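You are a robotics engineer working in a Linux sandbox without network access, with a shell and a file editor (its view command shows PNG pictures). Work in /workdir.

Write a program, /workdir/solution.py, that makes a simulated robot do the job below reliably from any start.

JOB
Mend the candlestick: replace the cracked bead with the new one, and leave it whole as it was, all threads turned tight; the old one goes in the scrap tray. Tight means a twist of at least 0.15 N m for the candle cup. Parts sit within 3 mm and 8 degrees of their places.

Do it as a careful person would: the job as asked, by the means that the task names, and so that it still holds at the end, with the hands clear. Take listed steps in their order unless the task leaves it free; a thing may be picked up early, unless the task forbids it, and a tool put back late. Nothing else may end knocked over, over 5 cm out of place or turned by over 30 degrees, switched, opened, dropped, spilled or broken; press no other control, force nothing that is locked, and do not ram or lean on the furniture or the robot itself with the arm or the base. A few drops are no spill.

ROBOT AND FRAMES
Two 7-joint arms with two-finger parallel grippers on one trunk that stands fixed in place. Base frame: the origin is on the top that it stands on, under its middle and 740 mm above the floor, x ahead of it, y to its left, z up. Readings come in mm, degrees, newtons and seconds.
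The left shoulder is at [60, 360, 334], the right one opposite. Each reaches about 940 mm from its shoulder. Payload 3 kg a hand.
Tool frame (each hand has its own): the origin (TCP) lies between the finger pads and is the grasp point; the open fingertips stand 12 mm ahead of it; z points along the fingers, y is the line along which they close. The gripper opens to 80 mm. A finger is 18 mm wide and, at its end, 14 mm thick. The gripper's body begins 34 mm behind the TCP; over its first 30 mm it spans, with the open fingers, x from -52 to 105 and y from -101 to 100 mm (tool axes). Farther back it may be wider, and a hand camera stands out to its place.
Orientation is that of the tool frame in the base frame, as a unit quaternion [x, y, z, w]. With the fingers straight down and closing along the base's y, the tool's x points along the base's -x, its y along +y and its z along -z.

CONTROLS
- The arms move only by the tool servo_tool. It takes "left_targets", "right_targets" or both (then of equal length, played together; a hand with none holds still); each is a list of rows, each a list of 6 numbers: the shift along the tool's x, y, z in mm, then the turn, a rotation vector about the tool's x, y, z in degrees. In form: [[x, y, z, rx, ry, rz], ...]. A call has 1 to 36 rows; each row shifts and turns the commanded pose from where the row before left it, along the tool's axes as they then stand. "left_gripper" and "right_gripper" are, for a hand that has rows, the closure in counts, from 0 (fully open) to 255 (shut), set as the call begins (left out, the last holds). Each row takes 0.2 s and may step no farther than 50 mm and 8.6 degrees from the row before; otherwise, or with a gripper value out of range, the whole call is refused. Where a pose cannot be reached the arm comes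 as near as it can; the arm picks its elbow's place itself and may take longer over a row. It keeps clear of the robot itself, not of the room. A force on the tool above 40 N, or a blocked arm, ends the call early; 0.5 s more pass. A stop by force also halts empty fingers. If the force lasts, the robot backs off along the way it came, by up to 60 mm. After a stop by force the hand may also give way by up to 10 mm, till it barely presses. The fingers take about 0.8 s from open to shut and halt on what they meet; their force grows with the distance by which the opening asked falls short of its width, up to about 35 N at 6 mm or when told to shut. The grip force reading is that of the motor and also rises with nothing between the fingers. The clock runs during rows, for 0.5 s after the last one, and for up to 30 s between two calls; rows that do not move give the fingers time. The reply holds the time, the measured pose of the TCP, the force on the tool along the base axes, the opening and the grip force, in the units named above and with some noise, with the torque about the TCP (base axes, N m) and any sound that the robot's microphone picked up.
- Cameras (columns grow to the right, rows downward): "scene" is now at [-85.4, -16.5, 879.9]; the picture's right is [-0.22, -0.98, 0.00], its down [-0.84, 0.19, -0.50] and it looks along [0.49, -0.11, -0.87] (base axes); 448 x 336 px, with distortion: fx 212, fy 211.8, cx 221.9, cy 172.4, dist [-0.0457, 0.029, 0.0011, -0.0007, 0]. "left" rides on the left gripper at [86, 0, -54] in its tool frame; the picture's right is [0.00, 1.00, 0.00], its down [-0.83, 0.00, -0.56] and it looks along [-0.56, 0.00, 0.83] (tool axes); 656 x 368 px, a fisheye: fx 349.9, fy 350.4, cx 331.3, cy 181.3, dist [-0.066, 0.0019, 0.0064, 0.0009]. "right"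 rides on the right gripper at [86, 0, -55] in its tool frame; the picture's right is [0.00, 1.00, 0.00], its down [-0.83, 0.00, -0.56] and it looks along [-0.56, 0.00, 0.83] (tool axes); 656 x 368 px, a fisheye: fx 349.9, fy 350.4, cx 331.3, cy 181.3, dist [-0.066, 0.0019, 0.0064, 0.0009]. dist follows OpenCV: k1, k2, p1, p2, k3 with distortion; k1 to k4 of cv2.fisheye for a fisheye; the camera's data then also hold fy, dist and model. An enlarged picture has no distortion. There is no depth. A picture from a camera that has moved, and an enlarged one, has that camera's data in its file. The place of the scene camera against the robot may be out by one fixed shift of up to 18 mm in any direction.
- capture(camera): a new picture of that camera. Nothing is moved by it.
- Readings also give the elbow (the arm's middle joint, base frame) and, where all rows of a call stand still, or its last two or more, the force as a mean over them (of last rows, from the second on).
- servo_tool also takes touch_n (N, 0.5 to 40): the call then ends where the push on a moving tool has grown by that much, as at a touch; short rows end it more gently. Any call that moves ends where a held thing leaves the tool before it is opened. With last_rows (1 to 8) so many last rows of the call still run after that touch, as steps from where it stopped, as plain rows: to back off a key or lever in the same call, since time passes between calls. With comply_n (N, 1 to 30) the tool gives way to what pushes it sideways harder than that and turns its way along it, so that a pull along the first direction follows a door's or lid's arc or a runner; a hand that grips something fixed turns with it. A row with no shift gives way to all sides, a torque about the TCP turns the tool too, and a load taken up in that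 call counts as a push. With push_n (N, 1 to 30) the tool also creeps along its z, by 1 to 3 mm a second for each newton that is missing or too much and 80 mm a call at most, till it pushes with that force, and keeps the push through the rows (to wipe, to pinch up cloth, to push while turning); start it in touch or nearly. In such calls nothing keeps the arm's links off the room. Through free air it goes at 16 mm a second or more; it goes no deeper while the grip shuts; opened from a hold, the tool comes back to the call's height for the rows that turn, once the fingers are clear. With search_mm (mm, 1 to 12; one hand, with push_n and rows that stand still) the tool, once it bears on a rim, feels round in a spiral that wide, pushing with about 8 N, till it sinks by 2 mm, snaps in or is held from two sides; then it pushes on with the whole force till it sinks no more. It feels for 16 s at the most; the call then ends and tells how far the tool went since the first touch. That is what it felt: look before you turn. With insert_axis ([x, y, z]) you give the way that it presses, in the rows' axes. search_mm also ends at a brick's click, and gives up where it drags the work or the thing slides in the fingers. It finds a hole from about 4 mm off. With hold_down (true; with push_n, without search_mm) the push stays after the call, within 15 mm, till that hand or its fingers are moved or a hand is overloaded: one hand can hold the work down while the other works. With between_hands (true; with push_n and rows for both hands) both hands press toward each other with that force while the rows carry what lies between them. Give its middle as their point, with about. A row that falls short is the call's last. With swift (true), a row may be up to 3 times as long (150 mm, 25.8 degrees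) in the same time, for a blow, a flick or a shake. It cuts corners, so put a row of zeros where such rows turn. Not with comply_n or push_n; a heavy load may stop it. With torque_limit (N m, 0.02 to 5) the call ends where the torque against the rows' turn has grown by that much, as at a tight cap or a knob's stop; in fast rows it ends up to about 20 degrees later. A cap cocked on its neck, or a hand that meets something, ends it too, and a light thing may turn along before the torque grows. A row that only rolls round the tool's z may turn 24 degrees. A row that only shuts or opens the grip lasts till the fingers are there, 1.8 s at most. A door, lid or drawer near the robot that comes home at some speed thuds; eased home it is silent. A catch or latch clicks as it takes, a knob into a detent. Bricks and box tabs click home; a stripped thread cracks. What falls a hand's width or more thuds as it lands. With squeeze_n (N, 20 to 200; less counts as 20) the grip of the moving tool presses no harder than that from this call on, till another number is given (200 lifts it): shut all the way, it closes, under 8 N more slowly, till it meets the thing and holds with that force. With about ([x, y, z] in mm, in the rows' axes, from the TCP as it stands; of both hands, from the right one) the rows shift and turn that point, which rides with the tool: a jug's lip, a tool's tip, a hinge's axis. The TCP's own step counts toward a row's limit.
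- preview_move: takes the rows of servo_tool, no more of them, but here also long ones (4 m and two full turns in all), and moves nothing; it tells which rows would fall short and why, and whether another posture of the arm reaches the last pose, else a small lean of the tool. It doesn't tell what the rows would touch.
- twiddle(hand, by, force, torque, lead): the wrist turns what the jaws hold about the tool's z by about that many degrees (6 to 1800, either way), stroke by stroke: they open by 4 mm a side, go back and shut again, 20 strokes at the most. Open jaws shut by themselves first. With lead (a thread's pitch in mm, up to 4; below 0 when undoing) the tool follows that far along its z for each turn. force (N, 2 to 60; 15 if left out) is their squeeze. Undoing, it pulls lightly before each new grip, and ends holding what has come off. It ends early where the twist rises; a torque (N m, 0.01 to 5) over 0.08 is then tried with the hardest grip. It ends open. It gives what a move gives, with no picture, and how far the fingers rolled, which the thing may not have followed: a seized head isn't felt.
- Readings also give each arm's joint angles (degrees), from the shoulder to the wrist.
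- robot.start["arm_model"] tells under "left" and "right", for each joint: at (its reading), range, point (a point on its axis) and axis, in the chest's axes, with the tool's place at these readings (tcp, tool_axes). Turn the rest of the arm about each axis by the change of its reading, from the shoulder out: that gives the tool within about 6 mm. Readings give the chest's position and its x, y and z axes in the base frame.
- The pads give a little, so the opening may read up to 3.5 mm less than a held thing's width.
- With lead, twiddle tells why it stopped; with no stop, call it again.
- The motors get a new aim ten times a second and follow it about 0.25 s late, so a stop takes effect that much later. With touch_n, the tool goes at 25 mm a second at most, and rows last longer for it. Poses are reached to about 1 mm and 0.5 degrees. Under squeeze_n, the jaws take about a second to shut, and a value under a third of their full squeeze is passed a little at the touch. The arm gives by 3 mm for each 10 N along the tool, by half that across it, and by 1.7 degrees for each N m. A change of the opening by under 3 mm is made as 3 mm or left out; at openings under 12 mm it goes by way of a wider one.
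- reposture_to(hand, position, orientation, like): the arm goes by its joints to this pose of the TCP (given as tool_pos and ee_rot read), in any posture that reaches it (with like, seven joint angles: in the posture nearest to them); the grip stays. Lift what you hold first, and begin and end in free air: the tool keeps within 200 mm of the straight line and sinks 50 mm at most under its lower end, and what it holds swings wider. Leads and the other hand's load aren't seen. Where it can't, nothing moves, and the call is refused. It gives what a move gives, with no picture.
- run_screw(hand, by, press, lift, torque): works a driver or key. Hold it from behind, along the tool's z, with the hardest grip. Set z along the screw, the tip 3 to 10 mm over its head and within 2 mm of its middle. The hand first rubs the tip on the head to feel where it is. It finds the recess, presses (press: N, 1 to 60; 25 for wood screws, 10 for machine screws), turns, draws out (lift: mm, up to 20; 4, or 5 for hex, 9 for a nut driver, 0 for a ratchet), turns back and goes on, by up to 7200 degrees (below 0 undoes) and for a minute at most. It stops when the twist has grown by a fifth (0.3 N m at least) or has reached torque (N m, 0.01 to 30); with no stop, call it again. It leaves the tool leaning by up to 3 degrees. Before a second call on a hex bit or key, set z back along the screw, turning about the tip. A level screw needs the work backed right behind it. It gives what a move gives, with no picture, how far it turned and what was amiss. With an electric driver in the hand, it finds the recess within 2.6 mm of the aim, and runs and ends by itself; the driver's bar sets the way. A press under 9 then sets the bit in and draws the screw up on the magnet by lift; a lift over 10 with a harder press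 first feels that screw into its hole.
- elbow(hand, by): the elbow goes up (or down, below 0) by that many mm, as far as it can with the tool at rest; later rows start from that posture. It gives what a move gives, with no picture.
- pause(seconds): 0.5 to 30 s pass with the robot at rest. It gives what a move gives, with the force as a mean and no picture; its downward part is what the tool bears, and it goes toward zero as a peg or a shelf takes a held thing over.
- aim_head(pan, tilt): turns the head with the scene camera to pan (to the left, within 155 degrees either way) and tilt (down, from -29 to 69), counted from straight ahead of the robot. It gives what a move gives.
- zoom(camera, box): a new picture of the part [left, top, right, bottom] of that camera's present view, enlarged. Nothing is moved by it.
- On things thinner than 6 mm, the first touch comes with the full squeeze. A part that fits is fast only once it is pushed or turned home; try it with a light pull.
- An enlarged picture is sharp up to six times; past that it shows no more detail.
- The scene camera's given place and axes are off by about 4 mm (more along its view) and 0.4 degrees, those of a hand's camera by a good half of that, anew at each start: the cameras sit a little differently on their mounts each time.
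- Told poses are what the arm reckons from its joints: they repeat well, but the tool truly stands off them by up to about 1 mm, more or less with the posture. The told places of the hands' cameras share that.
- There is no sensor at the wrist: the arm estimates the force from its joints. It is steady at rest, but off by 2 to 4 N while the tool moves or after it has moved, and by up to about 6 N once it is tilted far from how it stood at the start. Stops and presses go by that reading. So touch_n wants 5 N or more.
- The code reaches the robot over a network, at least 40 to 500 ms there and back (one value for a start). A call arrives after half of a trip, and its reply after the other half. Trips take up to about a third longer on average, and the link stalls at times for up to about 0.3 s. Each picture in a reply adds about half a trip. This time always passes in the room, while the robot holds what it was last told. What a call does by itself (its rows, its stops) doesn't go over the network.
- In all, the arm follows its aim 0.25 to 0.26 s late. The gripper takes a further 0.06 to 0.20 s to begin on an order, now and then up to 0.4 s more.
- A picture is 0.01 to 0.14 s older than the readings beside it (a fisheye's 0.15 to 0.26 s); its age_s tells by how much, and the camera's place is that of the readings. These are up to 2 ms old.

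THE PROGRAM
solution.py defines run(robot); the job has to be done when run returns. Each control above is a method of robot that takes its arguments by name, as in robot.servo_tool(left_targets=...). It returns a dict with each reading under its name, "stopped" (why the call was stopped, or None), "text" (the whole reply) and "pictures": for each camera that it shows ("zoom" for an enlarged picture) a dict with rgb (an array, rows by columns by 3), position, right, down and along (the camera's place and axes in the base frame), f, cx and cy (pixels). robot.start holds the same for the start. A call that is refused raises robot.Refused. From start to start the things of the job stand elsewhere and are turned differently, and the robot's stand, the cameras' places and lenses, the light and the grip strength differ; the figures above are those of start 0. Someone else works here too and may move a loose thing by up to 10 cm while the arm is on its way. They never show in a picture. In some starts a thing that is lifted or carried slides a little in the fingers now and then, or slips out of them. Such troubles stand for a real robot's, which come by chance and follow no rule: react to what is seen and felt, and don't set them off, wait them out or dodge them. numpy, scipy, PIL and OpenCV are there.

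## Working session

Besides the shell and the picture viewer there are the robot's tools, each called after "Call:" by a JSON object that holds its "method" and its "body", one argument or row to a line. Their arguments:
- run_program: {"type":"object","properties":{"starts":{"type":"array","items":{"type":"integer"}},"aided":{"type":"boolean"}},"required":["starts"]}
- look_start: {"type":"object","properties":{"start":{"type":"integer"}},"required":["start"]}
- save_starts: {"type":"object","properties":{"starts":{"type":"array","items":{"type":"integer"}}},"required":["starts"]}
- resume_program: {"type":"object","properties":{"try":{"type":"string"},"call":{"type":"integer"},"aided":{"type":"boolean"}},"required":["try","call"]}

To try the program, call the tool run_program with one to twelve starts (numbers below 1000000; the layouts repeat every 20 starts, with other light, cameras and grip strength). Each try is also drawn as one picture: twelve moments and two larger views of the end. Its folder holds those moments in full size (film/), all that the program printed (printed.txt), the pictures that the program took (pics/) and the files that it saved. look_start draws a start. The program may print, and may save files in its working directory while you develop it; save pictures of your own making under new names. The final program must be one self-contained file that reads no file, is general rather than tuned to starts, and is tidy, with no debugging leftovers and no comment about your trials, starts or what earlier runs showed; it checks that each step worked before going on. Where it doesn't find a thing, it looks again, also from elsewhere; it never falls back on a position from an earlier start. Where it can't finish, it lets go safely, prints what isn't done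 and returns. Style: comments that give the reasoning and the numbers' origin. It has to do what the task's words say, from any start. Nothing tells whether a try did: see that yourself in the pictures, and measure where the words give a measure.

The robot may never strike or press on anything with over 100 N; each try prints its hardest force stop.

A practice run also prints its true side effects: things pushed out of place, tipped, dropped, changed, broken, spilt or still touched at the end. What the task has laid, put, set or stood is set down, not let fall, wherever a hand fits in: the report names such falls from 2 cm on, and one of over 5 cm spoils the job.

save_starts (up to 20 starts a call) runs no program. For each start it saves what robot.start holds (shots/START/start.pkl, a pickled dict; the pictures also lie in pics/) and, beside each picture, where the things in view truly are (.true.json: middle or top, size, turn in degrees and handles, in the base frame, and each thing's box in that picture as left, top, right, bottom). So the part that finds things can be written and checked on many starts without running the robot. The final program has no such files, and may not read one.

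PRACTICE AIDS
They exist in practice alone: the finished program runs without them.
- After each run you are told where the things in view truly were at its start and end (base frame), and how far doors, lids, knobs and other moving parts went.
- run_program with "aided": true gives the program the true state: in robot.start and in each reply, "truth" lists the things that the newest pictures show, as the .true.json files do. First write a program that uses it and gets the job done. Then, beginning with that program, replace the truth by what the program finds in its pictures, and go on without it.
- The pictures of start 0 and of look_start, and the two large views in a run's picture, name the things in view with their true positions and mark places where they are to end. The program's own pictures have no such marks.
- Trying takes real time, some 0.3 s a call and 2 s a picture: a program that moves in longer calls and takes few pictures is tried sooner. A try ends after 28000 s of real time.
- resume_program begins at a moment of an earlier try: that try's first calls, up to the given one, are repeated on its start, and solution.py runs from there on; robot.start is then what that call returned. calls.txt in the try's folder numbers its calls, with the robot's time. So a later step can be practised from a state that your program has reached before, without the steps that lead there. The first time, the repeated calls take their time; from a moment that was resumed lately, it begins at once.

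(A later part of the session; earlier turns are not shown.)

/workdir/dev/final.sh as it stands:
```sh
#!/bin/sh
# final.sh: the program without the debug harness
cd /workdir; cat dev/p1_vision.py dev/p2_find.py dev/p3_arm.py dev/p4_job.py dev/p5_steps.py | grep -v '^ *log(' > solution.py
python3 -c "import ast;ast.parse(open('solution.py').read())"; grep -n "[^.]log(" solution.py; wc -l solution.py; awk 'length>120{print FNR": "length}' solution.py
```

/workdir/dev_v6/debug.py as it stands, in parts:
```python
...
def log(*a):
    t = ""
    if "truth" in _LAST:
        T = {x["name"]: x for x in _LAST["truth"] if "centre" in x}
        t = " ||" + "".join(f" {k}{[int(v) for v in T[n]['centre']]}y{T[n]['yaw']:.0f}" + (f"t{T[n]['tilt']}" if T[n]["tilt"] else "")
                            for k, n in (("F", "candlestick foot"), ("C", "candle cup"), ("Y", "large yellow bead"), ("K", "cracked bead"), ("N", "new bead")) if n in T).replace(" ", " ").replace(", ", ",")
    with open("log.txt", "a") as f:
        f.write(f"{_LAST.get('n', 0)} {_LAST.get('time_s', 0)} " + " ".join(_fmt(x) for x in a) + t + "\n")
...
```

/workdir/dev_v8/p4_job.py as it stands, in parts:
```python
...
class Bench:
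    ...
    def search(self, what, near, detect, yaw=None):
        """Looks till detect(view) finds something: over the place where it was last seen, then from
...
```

```bash
cd /workdir; cat > dev/t_t.py <<'E'
import re,glob,sys,numpy as np
for f in sorted(glob.glob(f'runs/{sys.argv[1]}_*/log.txt')):
    S=[];tw=0
    for l in open(f):
        w=l.split('||')[0].replace('[',' ').replace(']',' ').split()
        if w[2]=='step':
            F=re.search(r'F\[[^\]]*\]y(-?\d+)',l); C=re.search(r'C\[[^\]]*\]y(-?\d+)',l)
            S.append((float(w[3]),float(w[4]),int(F.group(1)),int(C.group(1)),float(w[8]),float(w[11])))
        if w[2]=='twist': tw=float(w[3])
        if w[2]=='clasp': cl=w[3]
    if not S or tw>float(sys.argv[2]): continue
    S=np.array(S); base=np.median(S[:-14,1]); T=S[-16:]
    print(f.split('/')[1],'base %.2f'%base,'twist',tw,'clasp',cl,'steps',len(S))
    print('  hand',*np.round(T[0,0]-T[:,0]).astype(int)); print('  cup ',*((T[0,3]-T[:,3])%360).astype(int)); print('  foot',*(T[0,2]-T[:,2]).astype(int)); print('  T',*np.round(T[:,1]-base,2)); print('  Fz',*T[:,4]); print('  z',*T[:,5])
E
python3 dev/t_t.py 029 0.39;  python3 dev/t_t.py 028 0.39
```

```text
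029_start204 base 0.08 twist 0.39 clasp 27.00 steps 45
  hand 0 6 12 18 24 30 36 42 47 53 54 56 56 57 58 59
  cup  0 6 12 18 24 29 35 41 47 52 53 55 55 56 57 58
  foot 0 0 0 0 0 0 0 1 1 1 1 3 3 4 4 5
  T -0.11 0.04 0.04 -0.06 0.06 -0.02 0.12 0.3 0.33 0.51 0.48 0.29 0.39 0.46 0.38 0.33
  Fz 25.9 21.0 27.0 21.7 24.4 23.0 24.7 25.3 20.3 24.6 25.6 20.1 23.1 24.8 24.5 23.9
  z 159.2 159.2 159.2 159.2 159.2 159.2 159.2 159.2 159.2 159.2 159.2 159.3 159.3 159.3 159.3 159.3
029_start205 base 0.19 twist 0.38 clasp 26.40 steps 55
  hand 0 -234 -228 -222 -216 -210 -204 -198 -193 -187 -186 -185 -184 -183 -182 -181
  cup  0 6 12 17 23 29 35 41 46 51 51 52 52 53 54 55
  foot 0 -1 -1 -1 -1 -1 -1 0 0 0 0 0 0 1 2 3
  T 0.09 0.02 0.01 0.1 -0.04 0.21 0.27 0.28 0.29 0.38 0.3 0.19 0.31 0.5 0.39 0.61
  Fz 21.4 19.8 18.4 22.3 21.3 21.3 23.6 24.5 21.2 20.8 20.2 22.4 25.2 22.0 23.5 22.5
  z 159.2 160.7 160.7 160.7 160.6 160.6 160.5 160.5 160.4 160.0 159.9 159.6 159.2 159.2 159.2 159.2
029_start207 base 0.11 twist 0.35 clasp 27.10 steps 65
  hand 0 6 12 18 24 30 36 42 47 53 54 55 56 57 58 59
  cup  0 6 12 18 24 30 36 41 47 53 54 54 56 56 57 58
  foot 0 0 0 0 0 0 0 0 0 0 1 1 2 2 3 4
  T 0.12 0.02 -0.07 -0.06 0.09 0.11 0.23 0.44 0.21 0.41 0.23 0.37 0.43 0.52 0.37 0.2
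  Fz 23.6 23.7 25.0 21.5 24.7 24.1 23.7 24.3 24.3 24.9 21.5 23.3 25.2 24.3 24.5 25.8
  z 159.4 159.4 159.3 159.3 159.3 159.3 159.3 159.2 159.2 159.2 159.2 159.2 159.2 159.1 159.0 159.0
029_start208 base -0.12 twist 0.29 clasp 26.50 steps 53
  hand 0 6 12 -222 -216 -211 -205 -199 -193 -187 -186 -185 -184 -183 -182 -181
  cup  0 6 12 18 23 29 35 41 47 53 53 54 55 56 57 58
  foot 0 0 0 0 0 0 0 0 0 2 3 3 3 3 4 4
  T 0.1 0.06 0.21 0.06 0.07 0.15 0.27 0.2 0.42 0.27 0.3 0.4 0.38 0.37 0.24 0.17
  Fz 24.2 26.1 22.7 15.5 19.3 16.2 18.5 20.8 21.4 19.7 23.1 23.4 23.2 23.4 21.7 21.3
  z 160.6 160.5 160.5 160.9 160.9 160.9 160.9 160.9 160.8 160.7 160.7 160.7 160.6 160.6 160.6 160.6
028_start180 base -0.02 twist 0.34 clasp 26.80 steps 36
  hand 0 6 12 18 24 29 35 42 -120 -114 -114 -113 -111 -111 -110 -109
  cup  0 6 12 17 23 29 34 38 41 44 44 45 46 47 47 48
  foot 0 0 0 0 0 1 1 2 3 5 6 7 7 8 9 9
  T -0.03 -0.1 0.08 0.03 0.17 0.24 0.4 0.09 0.28 0.31 0.24 0.42 0.32 0.3 0.44 0.39
  Fz 22.8 22.6 23.9 23.5 23.2 22.0 21.6 22.6 11.2 14.4 15.1 17.1 19.3 20.3 20.5 21.1
  z 159.3 159.2 159.2 159.2 159.2 159.2 159.2 159.5 159.7 159.5 159.5 159.5 159.3 159.3 159.3 159.3
028_start187 base -0.03 twist 0.36 clasp 26.20 steps 53
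  hand 0 6 12 -222 -216 -210 -204 -199 -193 -187 -186 -185 -184 -183 -182 -181
  cup  0 6 12 18 24 30 36 41 47 52 53 54 56 56 57 58
  foot 0 0 0 0 0 0 0 0 0 0 1 1 2 2 2 3
  T 0.05 0.06 0.07 0.08 0.03 0.08 0.23 0.31 0.35 0.44 0.41 0.37 0.37 0.4 0.33 0.35
  Fz 24.2 22.4 22.6 15.8 15.7 19.2 18.3 21.2 22.2 23.4 24.6 21.3 24.1 24.3 23.9 21.1
  z 159.2 159.2 159.2 160.6 160.6 160.6 160.5 160.5 160.1 160.0 160.0 160.0 159.9 159.8 159.7 159.7
```

Call:
{"method": "run_program", "body": {
  "starts": [212,213,214,215,216,217,218,219,226,227,230,237],
  "aided": true
}}

```text
start 212: the program ran to its end; ended at 537 s after 473 calls; force stops 0; side effects: none; picture: runs/030_start212/film.png
truly, at the start (base frame, mm): candlestick foot middle [225.0, -190.0, 70.0], turned 54.0 degrees; large teal bead middle [225.0, -190.0, 41.0], turned 54.0 degrees; large cream bead middle [225.0, -190.0, 66.0], turned 54.0 degrees; new bead middle [288.0, -355.0, 20.0], turned 114.0 degrees; large yellow bead middle [225.0, -190.0, 118.0], turned 54.0 degrees; candle cup middle [225.0, -190.0, 149.0], turned 54.0 degrees; cracked bead middle [225.0, -190.0, 90.0], turned 54.0 degrees; scrap top [306.0, 132.0, 4.0], turned 96.0 degrees; spares tray middle [288.0, -355.0, 11.0], turned 114.0 degrees; scrap tray middle [306.0, 132.0, 11.0], turned 96.0 degrees
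truly, at the end (base frame, mm): candlestick foot middle [225.0, -189.0, 70.0], turned 47.0 degrees; large teal bead middle [225.0, -189.0, 41.0], turned 46.0 degrees; large cream bead middle [225.0, -189.0, 66.0], turned 46.0 degrees; new bead middle [225.0, -188.0, 90.0], turned 98.0 degrees; large yellow bead middle [225.0, -189.0, 118.0], turned 49.0 degrees; candle cup middle [225.0, -189.0, 149.0], turned 71.0 degrees; cracked bead middle [311.0, 131.0, 20.0], turned 71.0 degrees; scrap top [306.0, 132.0, 4.0], turned 96.0 degrees; scrap tray middle [306.0, 132.0, 11.0], turned 96.0 degrees
Setback: the cup slipped from the fingers
The candlestick is mended, the cup tightened with 0.54 N m.
cpu 8.2

start 213: the program ran to its end; ended at 546 s after 446 calls; force stops 0; side effects: none; picture: runs/030_start213/film.png
truly, at the start (base frame, mm): candlestick foot middle [354.0, -145.0, 70.0], turned 76.0 degrees; large teal bead middle [354.0, -145.0, 41.0], turned 76.0 degrees; large cream bead middle [354.0, -145.0, 66.0], turned 76.0 degrees; new bead middle [351.0, -331.0, 20.0], turned 118.0 degrees; large yellow bead middle [354.0, -145.0, 118.0], turned 76.0 degrees; candle cup middle [354.0, -145.0, 149.0], turned 76.0 degrees; cracked bead middle [354.0, -145.0, 90.0], turned 76.0 degrees; scrap top [339.0, 192.0, 4.0], turned 72.0 degrees; scrap tray middle [339.0, 192.0, 11.0], turned 72.0 degrees; spares tray middle [351.0, -331.0, 11.0], turned 118.0 degrees
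truly, at the end (base frame, mm): candlestick foot middle [354.0, -142.0, 70.0], turned 71.0 degrees; large teal bead middle [354.0, -142.0, 41.0], turned 71.0 degrees; large cream bead middle [354.0, -142.0, 66.0], turned 70.0 degrees; new bead middle [353.0, -143.0, 90.0], turned 118.0 degrees; large yellow bead middle [353.0, -142.0, 118.0], turned 47.0 degrees; candle cup middle [354.0, -142.0, 149.0], turned -82.0 degrees; cracked bead middle [343.0, 193.0, 20.0], turned 80.0 degrees; scrap top [338.0, 192.0, 4.0], turned 72.0 degrees; scrap tray middle [338.0, 192.0, 11.0], turned 72.0 degrees; spares tray middle [351.0, -331.0, 11.0], turned 118.0 degrees
The candlestick is mended, the cup tightened with 0.46 N m.
cpu 6.3

start 214: the program ran to its end; ended at 517 s after 442 calls; force stops 0; side effects: none; picture: runs/030_start214/film.png
truly, at the start (base frame, mm): candlestick foot middle [369.0, -46.0, 70.0], turned 78.0 degrees; large teal bead middle [369.0, -46.0, 41.0], turned 78.0 degrees; large cream bead middle [369.0, -46.0, 66.0], turned 78.0 degrees; new bead middle [350.0, -303.0, 20.0], turned 114.0 degrees; large yellow bead middle [369.0, -46.0, 118.0], turned 78.0 degrees; candle cup middle [369.0, -46.0, 149.0], turned 78.0 degrees; cracked bead middle [369.0, -46.0, 90.0], turned 78.0 degrees; scrap top [293.0, 166.0, 4.0], turned 71.0 degrees; spares tray middle [350.0, -303.0, 11.0], turned 114.0 degrees; scrap tray middle [293.0, 166.0, 11.0], turned 71.0 degrees
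truly, at the end (base frame, mm): candlestick foot middle [369.0, -45.0, 70.0], turned 73.0 degrees; large teal bead middle [369.0, -45.0, 41.0], turned 73.0 degrees; large cream bead middle [369.0, -45.0, 66.0], turned 72.0 degrees; new bead middle [369.0, -45.0, 90.0], turned 127.0 degrees; large yellow bead middle [370.0, -45.0, 118.0], turned 37.0 degrees; candle cup middle [369.0, -45.0, 149.0], turned -62.0 degrees; cracked bead middle [297.0, 164.0, 20.0], turned 102.0 degrees; scrap top [293.0, 166.0, 4.0], turned 71.0 degrees; scrap tray middle [293.0, 166.0, 11.0], turned 71.0 degrees; spares tray middle [350.0, -303.0, 11.0], turned 114.0 degrees
The candlestick is mended, the cup tightened with 0.44 N m.
cpu 6.4

start 215: the program ran to its end; ended at 567 s after 485 calls; force stops 1, the hardest at 40 N; side effects: none; picture: runs/030_start215/film.png
truly, at the start (base frame, mm): candlestick foot middle [316.0, -81.0, 70.0], turned 149.0 degrees; large teal bead middle [316.0, -81.0, 41.0], turned 149.0 degrees; large cream bead middle [316.0, -81.0, 66.0], turned 149.0 degrees; new bead middle [333.0, -360.0, 20.0], turned 112.0 degrees; large yellow bead middle [316.0, -81.0, 118.0], turned 149.0 degrees; candle cup middle [316.0, -81.0, 149.0], turned 149.0 degrees; cracked bead middle [316.0, -81.0, 90.0], turned 149.0 degrees; scrap top [396.0, 120.0, 4.0], turned 108.0 degrees; scrap tray middle [396.0, 120.0, 11.0], turned 108.0 degrees; spares tray middle [333.0, -360.0, 11.0], turned 112.0 degrees
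truly, at the end (base frame, mm): candlestick foot middle [313.0, -74.0, 70.0], turned 129.0 degrees; large teal bead middle [313.0, -74.0, 41.0], turned 129.0 degrees; large cream bead middle [313.0, -74.0, 66.0], turned 128.0 degrees; new bead middle [313.0, -74.0, 90.0], turned 100.0 degrees; large yellow bead middle [313.0, -74.0, 118.0], turned 135.0 degrees; candle cup middle [313.0, -74.0, 149.0], turned 50.0 degrees; cracked bead middle [400.0, 123.0, 20.0], turned 173.0 degrees; scrap top [396.0, 120.0, 4.0], turned 108.0 degrees; scrap tray middle [396.0, 120.0, 11.0], turned 108.0 degrees
Setback: stopped in row 1 (left hand): the force on the tool passed its limit at 40 N (the readings are from after the stop); the commanded pose is now the measured one
The candlestick is mended, the cup tightened with 0.39 N m.
cpu 6.4

start 216: the program ran to its end; ended at 648 s after 436 calls; force stops 0; side effects: none; picture: runs/030_start216/film.png
truly, at the start (base frame, mm): candlestick foot middle [174.0, -131.0, 70.0], turned 139.0 degrees; large teal bead middle [174.0, -131.0, 41.0], turned 139.0 degrees; large cream bead middle [174.0, -131.0, 66.0], turned 139.0 degrees; new bead middle [329.0, -274.0, 20.0], turned 103.0 degrees; candle cup middle [174.0, -131.0, 149.0], turned 139.0 degrees; cracked bead middle [174.0, -131.0, 90.0], turned 139.0 degrees; scrap top [266.0, 207.0, 4.0], turned 120.0 degrees; spares tray middle [329.0, -274.0, 11.0], turned 103.0 degrees
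truly, at the end (base frame, mm): candlestick foot middle [173.0, -130.0, 70.0], turned 133.0 degrees; large teal bead middle [173.0, -130.0, 41.0], turned 133.0 degrees; large cream bead middle [173.0, -130.0, 66.0], turned 133.0 degrees; new bead middle [174.0, -129.0, 90.0], turned 105.0 degrees; large yellow bead middle [173.0, -129.0, 118.0], turned 118.0 degrees; candle cup middle [173.0, -130.0, 149.0], turned 48.0 degrees; cracked bead middle [272.0, 207.0, 20.0], turned 151.0 degrees; scrap top [266.0, 207.0, 4.0], turned 120.0 degrees; scrap tray middle [266.0, 207.0, 11.0], turned 120.0 degrees; spares tray middle [329.0, -274.0, 11.0], turned 103.0 degrees
The candlestick is mended, the cup tightened with 0.44 N m.
cpu 6.5

start 217: the program ran to its end; ended at 479 s after 441 calls; force stops 0; side effects: none; picture: runs/030_start217/film.png
truly, at the start (base frame, mm): candlestick foot middle [222.0, -221.0, 70.0], turned 136.0 degrees; large teal bead middle [222.0, -221.0, 41.0], turned 136.0 degrees; large cream bead middle [222.0, -221.0, 66.0], turned 136.0 degrees; new bead middle [391.0, -300.0, 20.0], turned 112.0 degrees; large yellow bead middle [222.0, -221.0, 118.0], turned 136.0 degrees; candle cup middle [222.0, -221.0, 149.0], turned 136.0 degrees; cracked bead middle [222.0, -221.0, 90.0], turned 136.0 degrees; scrap top [326.0, 195.0, 4.0], turned 119.0 degrees; scrap tray middle [326.0, 195.0, 11.0], turned 119.0 degrees; spares tray middle [391.0, -300.0, 11.0], turned 112.0 degrees
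truly, at the end (base frame, mm): candlestick foot middle [224.0, -221.0, 70.0], turned 121.0 degrees; large teal bead middle [224.0, -221.0, 41.0], turned 121.0 degrees; large cream bead middle [224.0, -221.0, 66.0], turned 120.0 degrees; new bead middle [224.0, -221.0, 90.0], turned 70.0 degrees; large yellow bead middle [224.0, -221.0, 118.0], turned 110.0 degrees; candle cup middle [224.0, -221.0, 149.0], turned -34.0 degrees; cracked bead middle [330.0, 195.0, 20.0], turned 156.0 degrees; scrap top [326.0, 195.0, 4.0], turned 119.0 degrees; scrap tray middle [326.0, 195.0, 11.0], turned 119.0 degrees; spares tray middle [391.0, -300.0, 11.0], turned 112.0 degrees
The candlestick is mended, the cup tightened with 0.26 N m.
cpu 6.4

start 218: the program ran to its end; ended at 564 s after 443 calls; force stops 0; side effects: none; picture: runs/030_start218/film.png
truly, at the start (base frame, mm): candlestick foot middle [289.0, -95.0, 70.0], turned 45.0 degrees; large teal bead middle [289.0, -95.0, 41.0], turned 45.0 degrees; large cream bead middle [289.0, -95.0, 66.0], turned 45.0 degrees; new bead middle [325.0, -324.0, 20.0], turned 116.0 degrees; large yellow bead middle [289.0, -95.0, 118.0], turned 45.0 degrees; candle cup middle [289.0, -95.0, 149.0], turned 45.0 degrees; cracked bead middle [289.0, -95.0, 90.0], turned 45.0 degrees; scrap top [374.0, 147.0, 4.0], turned 84.0 degrees; spares tray middle [325.0, -324.0, 11.0], turned 116.0 degrees; scrap tray middle [374.0, 147.0, 11.0], turned 84.0 degrees
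truly, at the end (base frame, mm): candlestick foot middle [287.0, -92.0, 70.0], turned 43.0 degrees; large teal bead middle [287.0, -93.0, 41.0], turned 42.0 degrees; large cream bead middle [287.0, -93.0, 66.0], turned 40.0 degrees; new bead middle [287.0, -93.0, 90.0], turned 121.0 degrees; large yellow bead middle [287.0, -93.0, 118.0], turned 31.0 degrees; candle cup middle [287.0, -92.0, 149.0], turned -100.0 degrees; cracked bead middle [378.0, 149.0, 20.0], turned 65.0 degrees; scrap top [374.0, 147.0, 4.0], turned 84.0 degrees; scrap tray middle [374.0, 147.0, 11.0], turned 84.0 degrees; spares tray middle [325.0, -324.0, 11.0], turned 116.0 degrees
The candlestick is mended, the cup tightened with 0.40 N m.
cpu 6.5

start 219: the program ran to its end; ended at 499 s after 449 calls; force stops 0; side effects: none; picture: runs/030_start219/film.png
truly, at the start (base frame, mm): candlestick foot middle [254.0, -100.0, 70.0], turned 37.0 degrees; large teal bead middle [254.0, -100.0, 41.0], turned 37.0 degrees; large cream bead middle [254.0, -100.0, 66.0], turned 37.0 degrees; new bead middle [278.0, -341.0, 20.0], turned 100.0 degrees; large yellow bead middle [254.0, -100.0, 118.0], turned 37.0 degrees; candle cup middle [254.0, -100.0, 149.0], turned 37.0 degrees; cracked bead middle [254.0, -100.0, 90.0], turned 37.0 degrees; scrap top [363.0, 187.0, 4.0], turned 73.0 degrees; spares tray middle [278.0, -341.0, 11.0], turned 100.0 degrees; scrap tray middle [363.0, 187.0, 11.0], turned 73.0 degrees
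truly, at the end (base frame, mm): candlestick foot middle [257.0, -101.0, 70.0], turned 35.0 degrees; large teal bead middle [257.0, -101.0, 41.0], turned 34.0 degrees; large cream bead middle [257.0, -101.0, 66.0], turned 34.0 degrees; new bead middle [257.0, -101.0, 90.0], turned 101.0 degrees; large yellow bead middle [258.0, -101.0, 118.0], turned 25.0 degrees; candle cup middle [257.0, -101.0, 149.0], turned -77.0 degrees; cracked bead middle [368.0, 188.0, 20.0], turned 37.0 degrees; scrap top [363.0, 187.0, 4.0], turned 73.0 degrees; scrap tray middle [363.0, 187.0, 11.0], turned 73.0 degrees
The candlestick is mended, the cup tightened with 0.49 N m.
cpu 6.2

start 226: the program ran to its end; ended at 526 s after 487 calls; force stops 1, the hardest at 40 N; side effects: none; picture: runs/030_start226/film.png
truly, at the start (base frame, mm): candlestick foot middle [209.0, -52.0, 70.0], turned 115.0 degrees; large teal bead middle [209.0, -52.0, 41.0], turned 115.0 degrees; large cream bead middle [209.0, -52.0, 66.0], turned 115.0 degrees; new bead middle [237.0, -235.0, 20.0], turned 108.0 degrees; large yellow bead middle [209.0, -52.0, 118.0], turned 115.0 degrees; candle cup middle [209.0, -52.0, 149.0], turned 115.0 degrees; cracked bead middle [209.0, -52.0, 90.0], turned 115.0 degrees; scrap top [230.0, 224.0, 4.0], turned 58.0 degrees; spares tray middle [237.0, -235.0, 11.0], turned 108.0 degrees
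truly, at the end (base frame, mm): candlestick foot middle [211.0, -46.0, 70.0], turned 83.0 degrees; large teal bead middle [211.0, -46.0, 41.0], turned 83.0 degrees; large cream bead middle [211.0, -46.0, 66.0], turned 82.0 degrees; new bead middle [211.0, -47.0, 90.0], turned 100.0 degrees; large yellow bead middle [211.0, -47.0, 118.0], turned 101.0 degrees; candle cup middle [211.0, -46.0, 149.0], turned 40.0 degrees; cracked bead middle [231.0, 222.0, 20.0], turned 74.0 degrees; scrap top [229.0, 224.0, 4.0], turned 58.0 degrees; scrap tray middle [229.0, 224.0, 11.0], turned 58.0 degrees; spares tray middle [237.0, -235.0, 11.0], turned 108.0 degrees
Setback: stopped in row 1 (left hand): the force on the tool passed its limit at 40 N (the readings are from after the stop); the commanded pose is now the measured one
The candlestick is mended, the cup tightened with 0.48 N m.
cpu 7.3

start 227: the program ran to its end; ended at 561 s after 423 calls; force stops 0; side effects: none; picture: runs/030_start227/film.png
truly, at the start (base frame, mm): candlestick foot middle [285.0, -95.0, 70.0], turned 131.0 degrees; large teal bead middle [285.0, -95.0, 41.0], turned 131.0 degrees; large cream bead middle [285.0, -95.0, 66.0], turned 131.0 degrees; new bead middle [374.0, -309.0, 20.0], turned 100.0 degrees; large yellow bead middle [285.0, -95.0, 118.0], turned 131.0 degrees; candle cup middle [285.0, -95.0, 149.0], turned 131.0 degrees; cracked bead middle [285.0, -95.0, 90.0], turned 131.0 degrees; scrap top [278.0, 153.0, 4.0], turned 79.0 degrees; spares tray middle [374.0, -309.0, 11.0], turned 100.0 degrees; scrap tray middle [278.0, 153.0, 11.0], turned 79.0 degrees
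truly, at the end (base frame, mm): candlestick foot middle [288.0, -88.0, 70.0], turned 122.0 degrees; large teal bead middle [288.0, -88.0, 41.0], turned 122.0 degrees; large cream bead middle [288.0, -88.0, 66.0], turned 121.0 degrees; new bead middle [288.0, -88.0, 90.0], turned 93.0 degrees; large yellow bead middle [288.0, -88.0, 118.0], turned 38.0 degrees; candle cup middle [288.0, -88.0, 149.0], turned 52.0 degrees; cracked bead middle [281.0, 150.0, 20.0], turned 160.0 degrees; scrap top [278.0, 153.0, 4.0], turned 79.0 degrees; scrap tray middle [278.0, 153.0, 11.0], turned 79.0 degrees; spares tray middle [374.0, -309.0, 11.0], turned 100.0 degrees
The candlestick is mended, the cup tightened with 0.48 N m.
cpu 6.5

start 230: the program ran to its end; ended at 514 s after 435 calls; force stops 0; side effects: none; picture: runs/030_start230/film.png
truly, at the start (base frame, mm): candlestick foot middle [193.0, -4.0, 70.0], turned 77.0 degrees; large teal bead middle [193.0, -4.0, 41.0], turned 77.0 degrees; new bead middle [309.0, -300.0, 20.0], turned 98.0 degrees; candle cup middle [193.0, -4.0, 149.0], turned 77.0 degrees; cracked bead middle [193.0, -4.0, 90.0], turned 77.0 degrees; scrap top [333.0, 180.0, 4.0], turned 65.0 degrees; scrap tray middle [333.0, 180.0, 11.0], turned 65.0 degrees
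truly, at the end (base frame, mm): candlestick foot middle [190.0, -1.0, 70.0], turned 67.0 degrees; large teal bead middle [190.0, -1.0, 41.0], turned 66.0 degrees; large cream bead middle [190.0, -1.0, 66.0], turned 66.0 degrees; new bead middle [190.0, 0.0, 90.0], turned 85.0 degrees; large yellow bead middle [191.0, 0.0, 118.0], turned 61.0 degrees; candle cup middle [190.0, -1.0, 149.0], turned -56.0 degrees; cracked bead middle [337.0, 180.0, 20.0], turned 111.0 degrees; scrap top [333.0, 180.0, 4.0], turned 65.0 degrees; scrap tray middle [333.0, 180.0, 11.0], turned 65.0 degrees; spares tray middle [309.0, -300.0, 11.0], turned 98.0 degrees
The candlestick is mended, the cup tightened with 0.41 N m.
cpu 6.1

start 237: the program ran to its end; ended at 507 s after 451 calls; force stops 0; side effects: none; picture: runs/030_start237/film.png
truly, at the start (base frame, mm): candlestick foot middle [222.0, -221.0, 70.0], turned 136.0 degrees; large teal bead middle [222.0, -221.0, 41.0], turned 136.0 degrees; large cream bead middle [222.0, -221.0, 66.0], turned 136.0 degrees; new bead middle [391.0, -300.0, 20.0], turned 112.0 degrees; large yellow bead middle [222.0, -221.0, 118.0], turned 136.0 degrees; candle cup middle [222.0, -221.0, 149.0], turned 136.0 degrees; cracked bead middle [222.0, -221.0, 90.0], turned 136.0 degrees; scrap top [326.0, 195.0, 4.0], turned 119.0 degrees; spares tray middle [391.0, -300.0, 11.0], turned 112.0 degrees
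truly, at the end (base frame, mm): candlestick foot middle [220.0, -215.0, 70.0], turned 133.0 degrees; large teal bead middle [220.0, -214.0, 41.0], turned 133.0 degrees; large cream bead middle [220.0, -214.0, 66.0], turned 133.0 degrees; new bead middle [220.0, -215.0, 90.0], turned 91.0 degrees; large yellow bead middle [219.0, -215.0, 118.0], turned 164.0 degrees; candle cup middle [220.0, -215.0, 149.0], turned 15.0 degrees; cracked bead middle [331.0, 196.0, 20.0], turned 136.0 degrees; scrap top [325.0, 195.0, 4.0], turned 119.0 degrees; scrap tray middle [325.0, 195.0, 11.0], turned 119.0 degrees; spares tray middle [391.0, -300.0, 11.0], turned 112.0 degrees
The candlestick is mended, the cup tightened with 0.40 N m.
cpu 6.3
```

```bash
cd /workdir; mkdir -p dev_v10; cp dev/p[1-5]_*.py dev_v10/; for s in 215 226; do echo == $s; grep -v "veto\| plan " runs/030_start$s/log.txt | grep -B7 SETBACK | sed 's/ J .*||/ ||/; s/ Y\[.*//' | cut -c1-130; done; python3 dev/t_t.py 030 0.30
```

```text
== 215
437 521.6 step -21.71 0.56 0.35 [-2.30 2.00 24.30] [313.20 -74.50 159.10] || F[313,-74,70]y136 C[313,-74,149]y60
438 522.5 step -23.10 0.60 0.40 [-1.90 -1.30 22.30] [313.30 -74.40 159.10] || F[313,-74,70]y135 C[313,-74,149]y59
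439 523.3 step -24.09 0.57 0.43 [-1.70 2.60 23.90] [313.60 -74.60 159.10] || F[313,-74,70]y135 C[313,-74,149]y58
440 524.1 step -24.72 0.46 0.43 [0.50 0.30 22.60] [313.50 -74.70 159.10] || F[313,-74,70]y134 C[313,-74,149]y57
441 525.0 step -25.94 0.59 0.44 [-2.20 -1.20 22.80] [313.50 -74.70 159.10] || F[313,-74,70]y134 C[313,-74,149]y56
442 525.8 eased [1.40 -2.30 2.20] || F[313,-74,70]y134 C[313,-74,149]y56
443 526.8 !! servo_tool [stopped in row 1 (left hand): the force on the tool passed its limit at 40 N (the readings are from after
443 526.8 SETBACK Setback('stopped in row 1 (left hand): the force on the tool passed its limit at 40 N (the readings are from aft
== 226
352 404.8 clasp 26.50 || F[208,-46,70]y112 C[208,-46,150]y-129
354 407.5 stroke 145.69 [-5.70 7.30 22.10] -0.17 || F[209,-47,70]y112 C[209,-47,150]y84
358 412.0 on_rod cup [-0.07 0.02 149.70] 0.80 || F[209,-46,70]y112 C[209,-46,150]y85
362 416.7 clasp 26.90 || F[209,-46,70]y112 C[209,-46,150]y85
364 418.2 step 69.07 -0.27 0.00 [-0.80 1.10 19.00] [209.00 -46.80 161.10] || F[209,-46,70]y112 C[209,-46,150]y78
365 419.0 step 62.88 -0.24 0.00 [-3.30 2.20 18.80] [208.90 -46.60 160.40] || F[209,-46,70]y112 C[209,-46,150]y71
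366 419.9 !! servo_tool [stopped in row 1 (left hand): the force on the tool passed its limit at 40 N (the readings are from after
366 419.9 SETBACK Setback('stopped in row 1 (left hand): the force on the tool passed its limit at 40 N (the readings are from aft
030_start217 base -0.20 twist 0.26 clasp 26.50 steps 54
  hand 0 6 -228 -222 -216 -210 -204 -198 -192 -186 -185 -185 -183 -183 -182 -180
  cup  0 6 12 18 23 29 34 39 45 51 52 52 53 54 55 56
  foot 0 0 0 0 0 0 0 1 3 6 7 7 8 9 10 11
  T 0.02 -0.1 0.12 -0.01 0.05 0.18 0.32 0.38 0.26 0.34 0.22 0.32 0.24 0.32 0.24 0.22
  Fz 24.5 22.2 15.1 16.1 17.0 14.0 16.1 19.6 22.0 21.5 20.6 21.1 22.6 23.4 23.3 22.2
  z 158.9 158.9 161.9 161.9 161.5 159.9 159.1 159.0 159.0 159.0 159.0 159.0 159.0 159.0 159.0 159.0
```

```bash
cd /workdir && grep -v "veto\| plan " runs/030_start226/log.txt | grep -A90 SETBACK | grep " step \| stroke \|on_rod\| twist" | sed 's/ J .*||/ ||/; s/ Y\[.*//' | awk '{ if ($3=="step") printf "%d/%s/%s/%d/%s/%s ", $4,$5,$6,$9,substr($14,index($14,"y")),substr($15,index($15,"y")); else print "\n" $3,$4,$5,$6,$7,$8 }'; grep " stroke " runs/030_start226/log.txt | sed 's/ J .*//' | awk '{printf "%s:%s ",$4,$8}'
```

```text
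on_rod cup [-0.05 -0.00 149.93] 0.63

on_rod cup [-0.03 -0.01 150.06] 0.64

on_rod cup [-0.08 0.07 149.65] 0.80
68/-0.09/0.00/17/y112/y59 63/-0.16/0.01/19/y112/y54 57/-0.24/-0.02/18/y112/y48 50/-0.10/-0.01/20/y112/y42 45/-0.24/-0.01/19/y112/y36 39/-0.13/0.01/24/y112/y30 33/-0.18/-0.01/19/y112/y24 26/-0.21/-0.01/24/y112/y18 21/-0.16/0.00/23/y112/y12 15/-0.18/-0.01/22/y112/y6 9/-0.22/-0.01/23/y112/y0 3/-0.16/-0.01/23/y112/y-6 -2/-0.16/-0.01/22/y112/y-12 -8/-0.13/0.00/23/y112/y-18 -14/-0.17/0.00/24/y112/y-24 -20/-0.12/0.01/22/y112/y-30 -27/-0.23/0.01/21/y112/y-36 -32/-0.26/-0.01/26/y112/y-42 -38/-0.12/-0.00/23/y112/y-48 -44/-0.11/0.00/23/y112/y-54 -50/-0.09/0.02/23/y112/y-60 -56/-0.11/0.02/22/y112/y-66 -62/-0.23/0.02/25/y112/y-72 -68/-0.20/0.03/22/y112/y-78 -74/-0.19/0.02/23/y112/y-84 -81/-0.30/-0.02/24/y112/y-90 -87/-0.24/-0.04/24/y112/y-96 -92/-0.21/-0.06/24/y112/y-102 -98/-0.15/-0.04/24/y112/y-108 -105/-0.08/-0.02/25/y112/y-114 -110/-0.19/-0.02/23/y112/y-120 -117/0.00/0.03/25/y112/y-126 -122/0.08/0.08/24/y112/y-132 -129/0.02/0.12/23/y112/y-138 -134/-0.06/0.13/23/y112/y-144 -140/-0.05/0.14/24/y112/y-150 -146/-0.05/0.16/23/y112/y-156 -153/-0.26/0.12/23/y112/y-162 -158/-0.21/0.07/23/y112/y-168 -165/-0.21/0.03/25/y112/y-174 
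on_rod cup [-0.07 0.06 149.19] 0.79
69/-0.19/0.01/19/y111/y-180 63/-0.22/-0.02/19/y111/y175 57/-0.24/-0.06/21/y111/y168 51/-0.12/-0.03/19/y111/y163 45/-0.24/-0.03/19/y111/y157 38/-0.06/-0.01/19/y111/y151 32/-0.14/0.00/23/y111/y145 27/-0.18/0.01/23/y111/y139 21/-0.15/0.02/22/y111/y133 14/-0.23/0.00/20/y111/y127 9/-0.18/0.01/21/y111/y121 3/-0.16/-0.00/26/y111/y115 -2/-0.17/-0.01/23/y111/y109 -8/-0.24/-0.02/21/y111/y103 -14/-0.14/-0.02/24/y111/y97 -20/-0.09/0.01/26/y111/y92 -26/-0.16/0.01/22/y111/y86 -32/-0.05/0.03/21/y109/y80 -37/0.15/0.08/25/y109/y74 -44/-0.19/0.09/24/y106/y68 -50/0.06/0.12/20/y102/y63 -55/0.14/0.16/22/y98/y57 -61/-0.02/0.18/21/y94/y52 -68/0.24/0.23/26/y89/y47 -68/0.38/0.27/25/y88/y46 -69/0.45/0.38/25/y88/y45 -71/0.41/0.44/25/y86/y44 -71/0.33/0.46/23/y86/y44 -72/0.37/0.52/23/y85/y43 -74/-0.03/0.48/21/y84/y41 
on_rod cup [-0.05 0.09 148.98] 0.77

twist 0.48 True || F[211,-46,70]y83 C[211,-46,149]y40
-45:-0.15 -195.45:-0.38 -45:-0.41 -195.11:-0.18 -239.79:-0.34 -240.23:-0.19 -239.74:-0.37 -239.77:-0.22 -239.76:-0.30 -239.87:-0.33 -240.46:-0.49 -239.91:0.01 240:-0.03 240:-0.04 240:-0.20 240:-0.20 240:-0.17 240:-0.17 240:-0.03 145.69:-0.17 
```

```bash
cd /workdir && sh dev/final.sh && grep -n -i "trial\|start [0-9]\|earlier\|debug\|truth\|open(" solution.py; diff dev_v8/solution.py solution.py | grep '^>' | cut -c1-150
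```

```text
1395 solution.py
>         """So fast a roll takes longer to die away, and a picture may be 0.26 s older than its readings."""
>         return self.play(roll_rows(self.heading() - heading) + [STILL] * 3, **options)
> PUSH = 24.0  # the loose foot slips at 0.15 N m by its own weight, at about 0.4 N m under this push
> NEAR = 0.7  # the cup's height is seen to about 0.2 mm: from so far over its seat it is turned in steps
>         """Tries the cup with a pull. If it is free, and so now held, the bead under it stays behind; if not,
>         the whole candlestick comes along and is set back. 5 mm mostly tell which, and 15 leave no doubt."""
>         self.watch_stick()  # a stroke may shift the foot, and each millimetre of that would read as one of height
>         for more, pulled in ((5, 5), (10, 15)):
>             self.checked(self.arm.play([[0, 0, -1.25, 0, 0, 0]] * round(more / 1.25) + [STILL]))
>             bead = self.on_rod(self.look(), YELLOW, YELLOW.seat + 2)
>             if bead is None or (self.arm.position[2] - before) - (bead - YELLOW.seat) < 0.6 * pulled:
>                 self.checked(self.arm.play([[0, 0, 1.25, 0, 0, 0]] * round(pulled / 1.25)))
>                 return False
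>         self.hold(CUP, self.arm.position + self.arm.rotation @ [0, 0, CUP.ahead])
>         return True
>         """Turns the gripped cup step by step under the whole push, till the wrist has rolled by span or the cup
>         is fast, and returns whether it is. Once it seems so, six more readings a degree apart must bear that out."""
>         streak = 0  # readings in a row after which the cup has seemed fast
>         while streak <= 6 and (streak or span > 0):
>             step = 1.0 if streak else STEP
>             span -= step
>             # Each step makes up a third of the push that is lacking; push_n would overshoot on so stiff a thing.
>             self.checked(self.roll_cup([self.arm.press_row(np.clip(lacking / 3, -4, 4)) + [0, 0, 0, 0, 0, step]]))
>             streak = streak + 1 if self.twist() > TIGHT else 0
>         return streak > 0
>         slow, fast = 0, False  # the degrees turned in steps, and whether that has made the cup fast
>             free = min(high - low, 360 * (height - CUP.seat - NEAR) / PITCH)
>             if free > 60 and height < expected + 0.6:  # it is still well up, and has followed the last stroke
>                 fast = self.tighten(high - low)
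>             if fast:
>             if slow > 900 and height < CUP.seat + NEAR:  # two and a half turns should have seated it from there
>         print(f"The candlestick is mended, the cup tightened with {job.twist():.2f} N m.")
```

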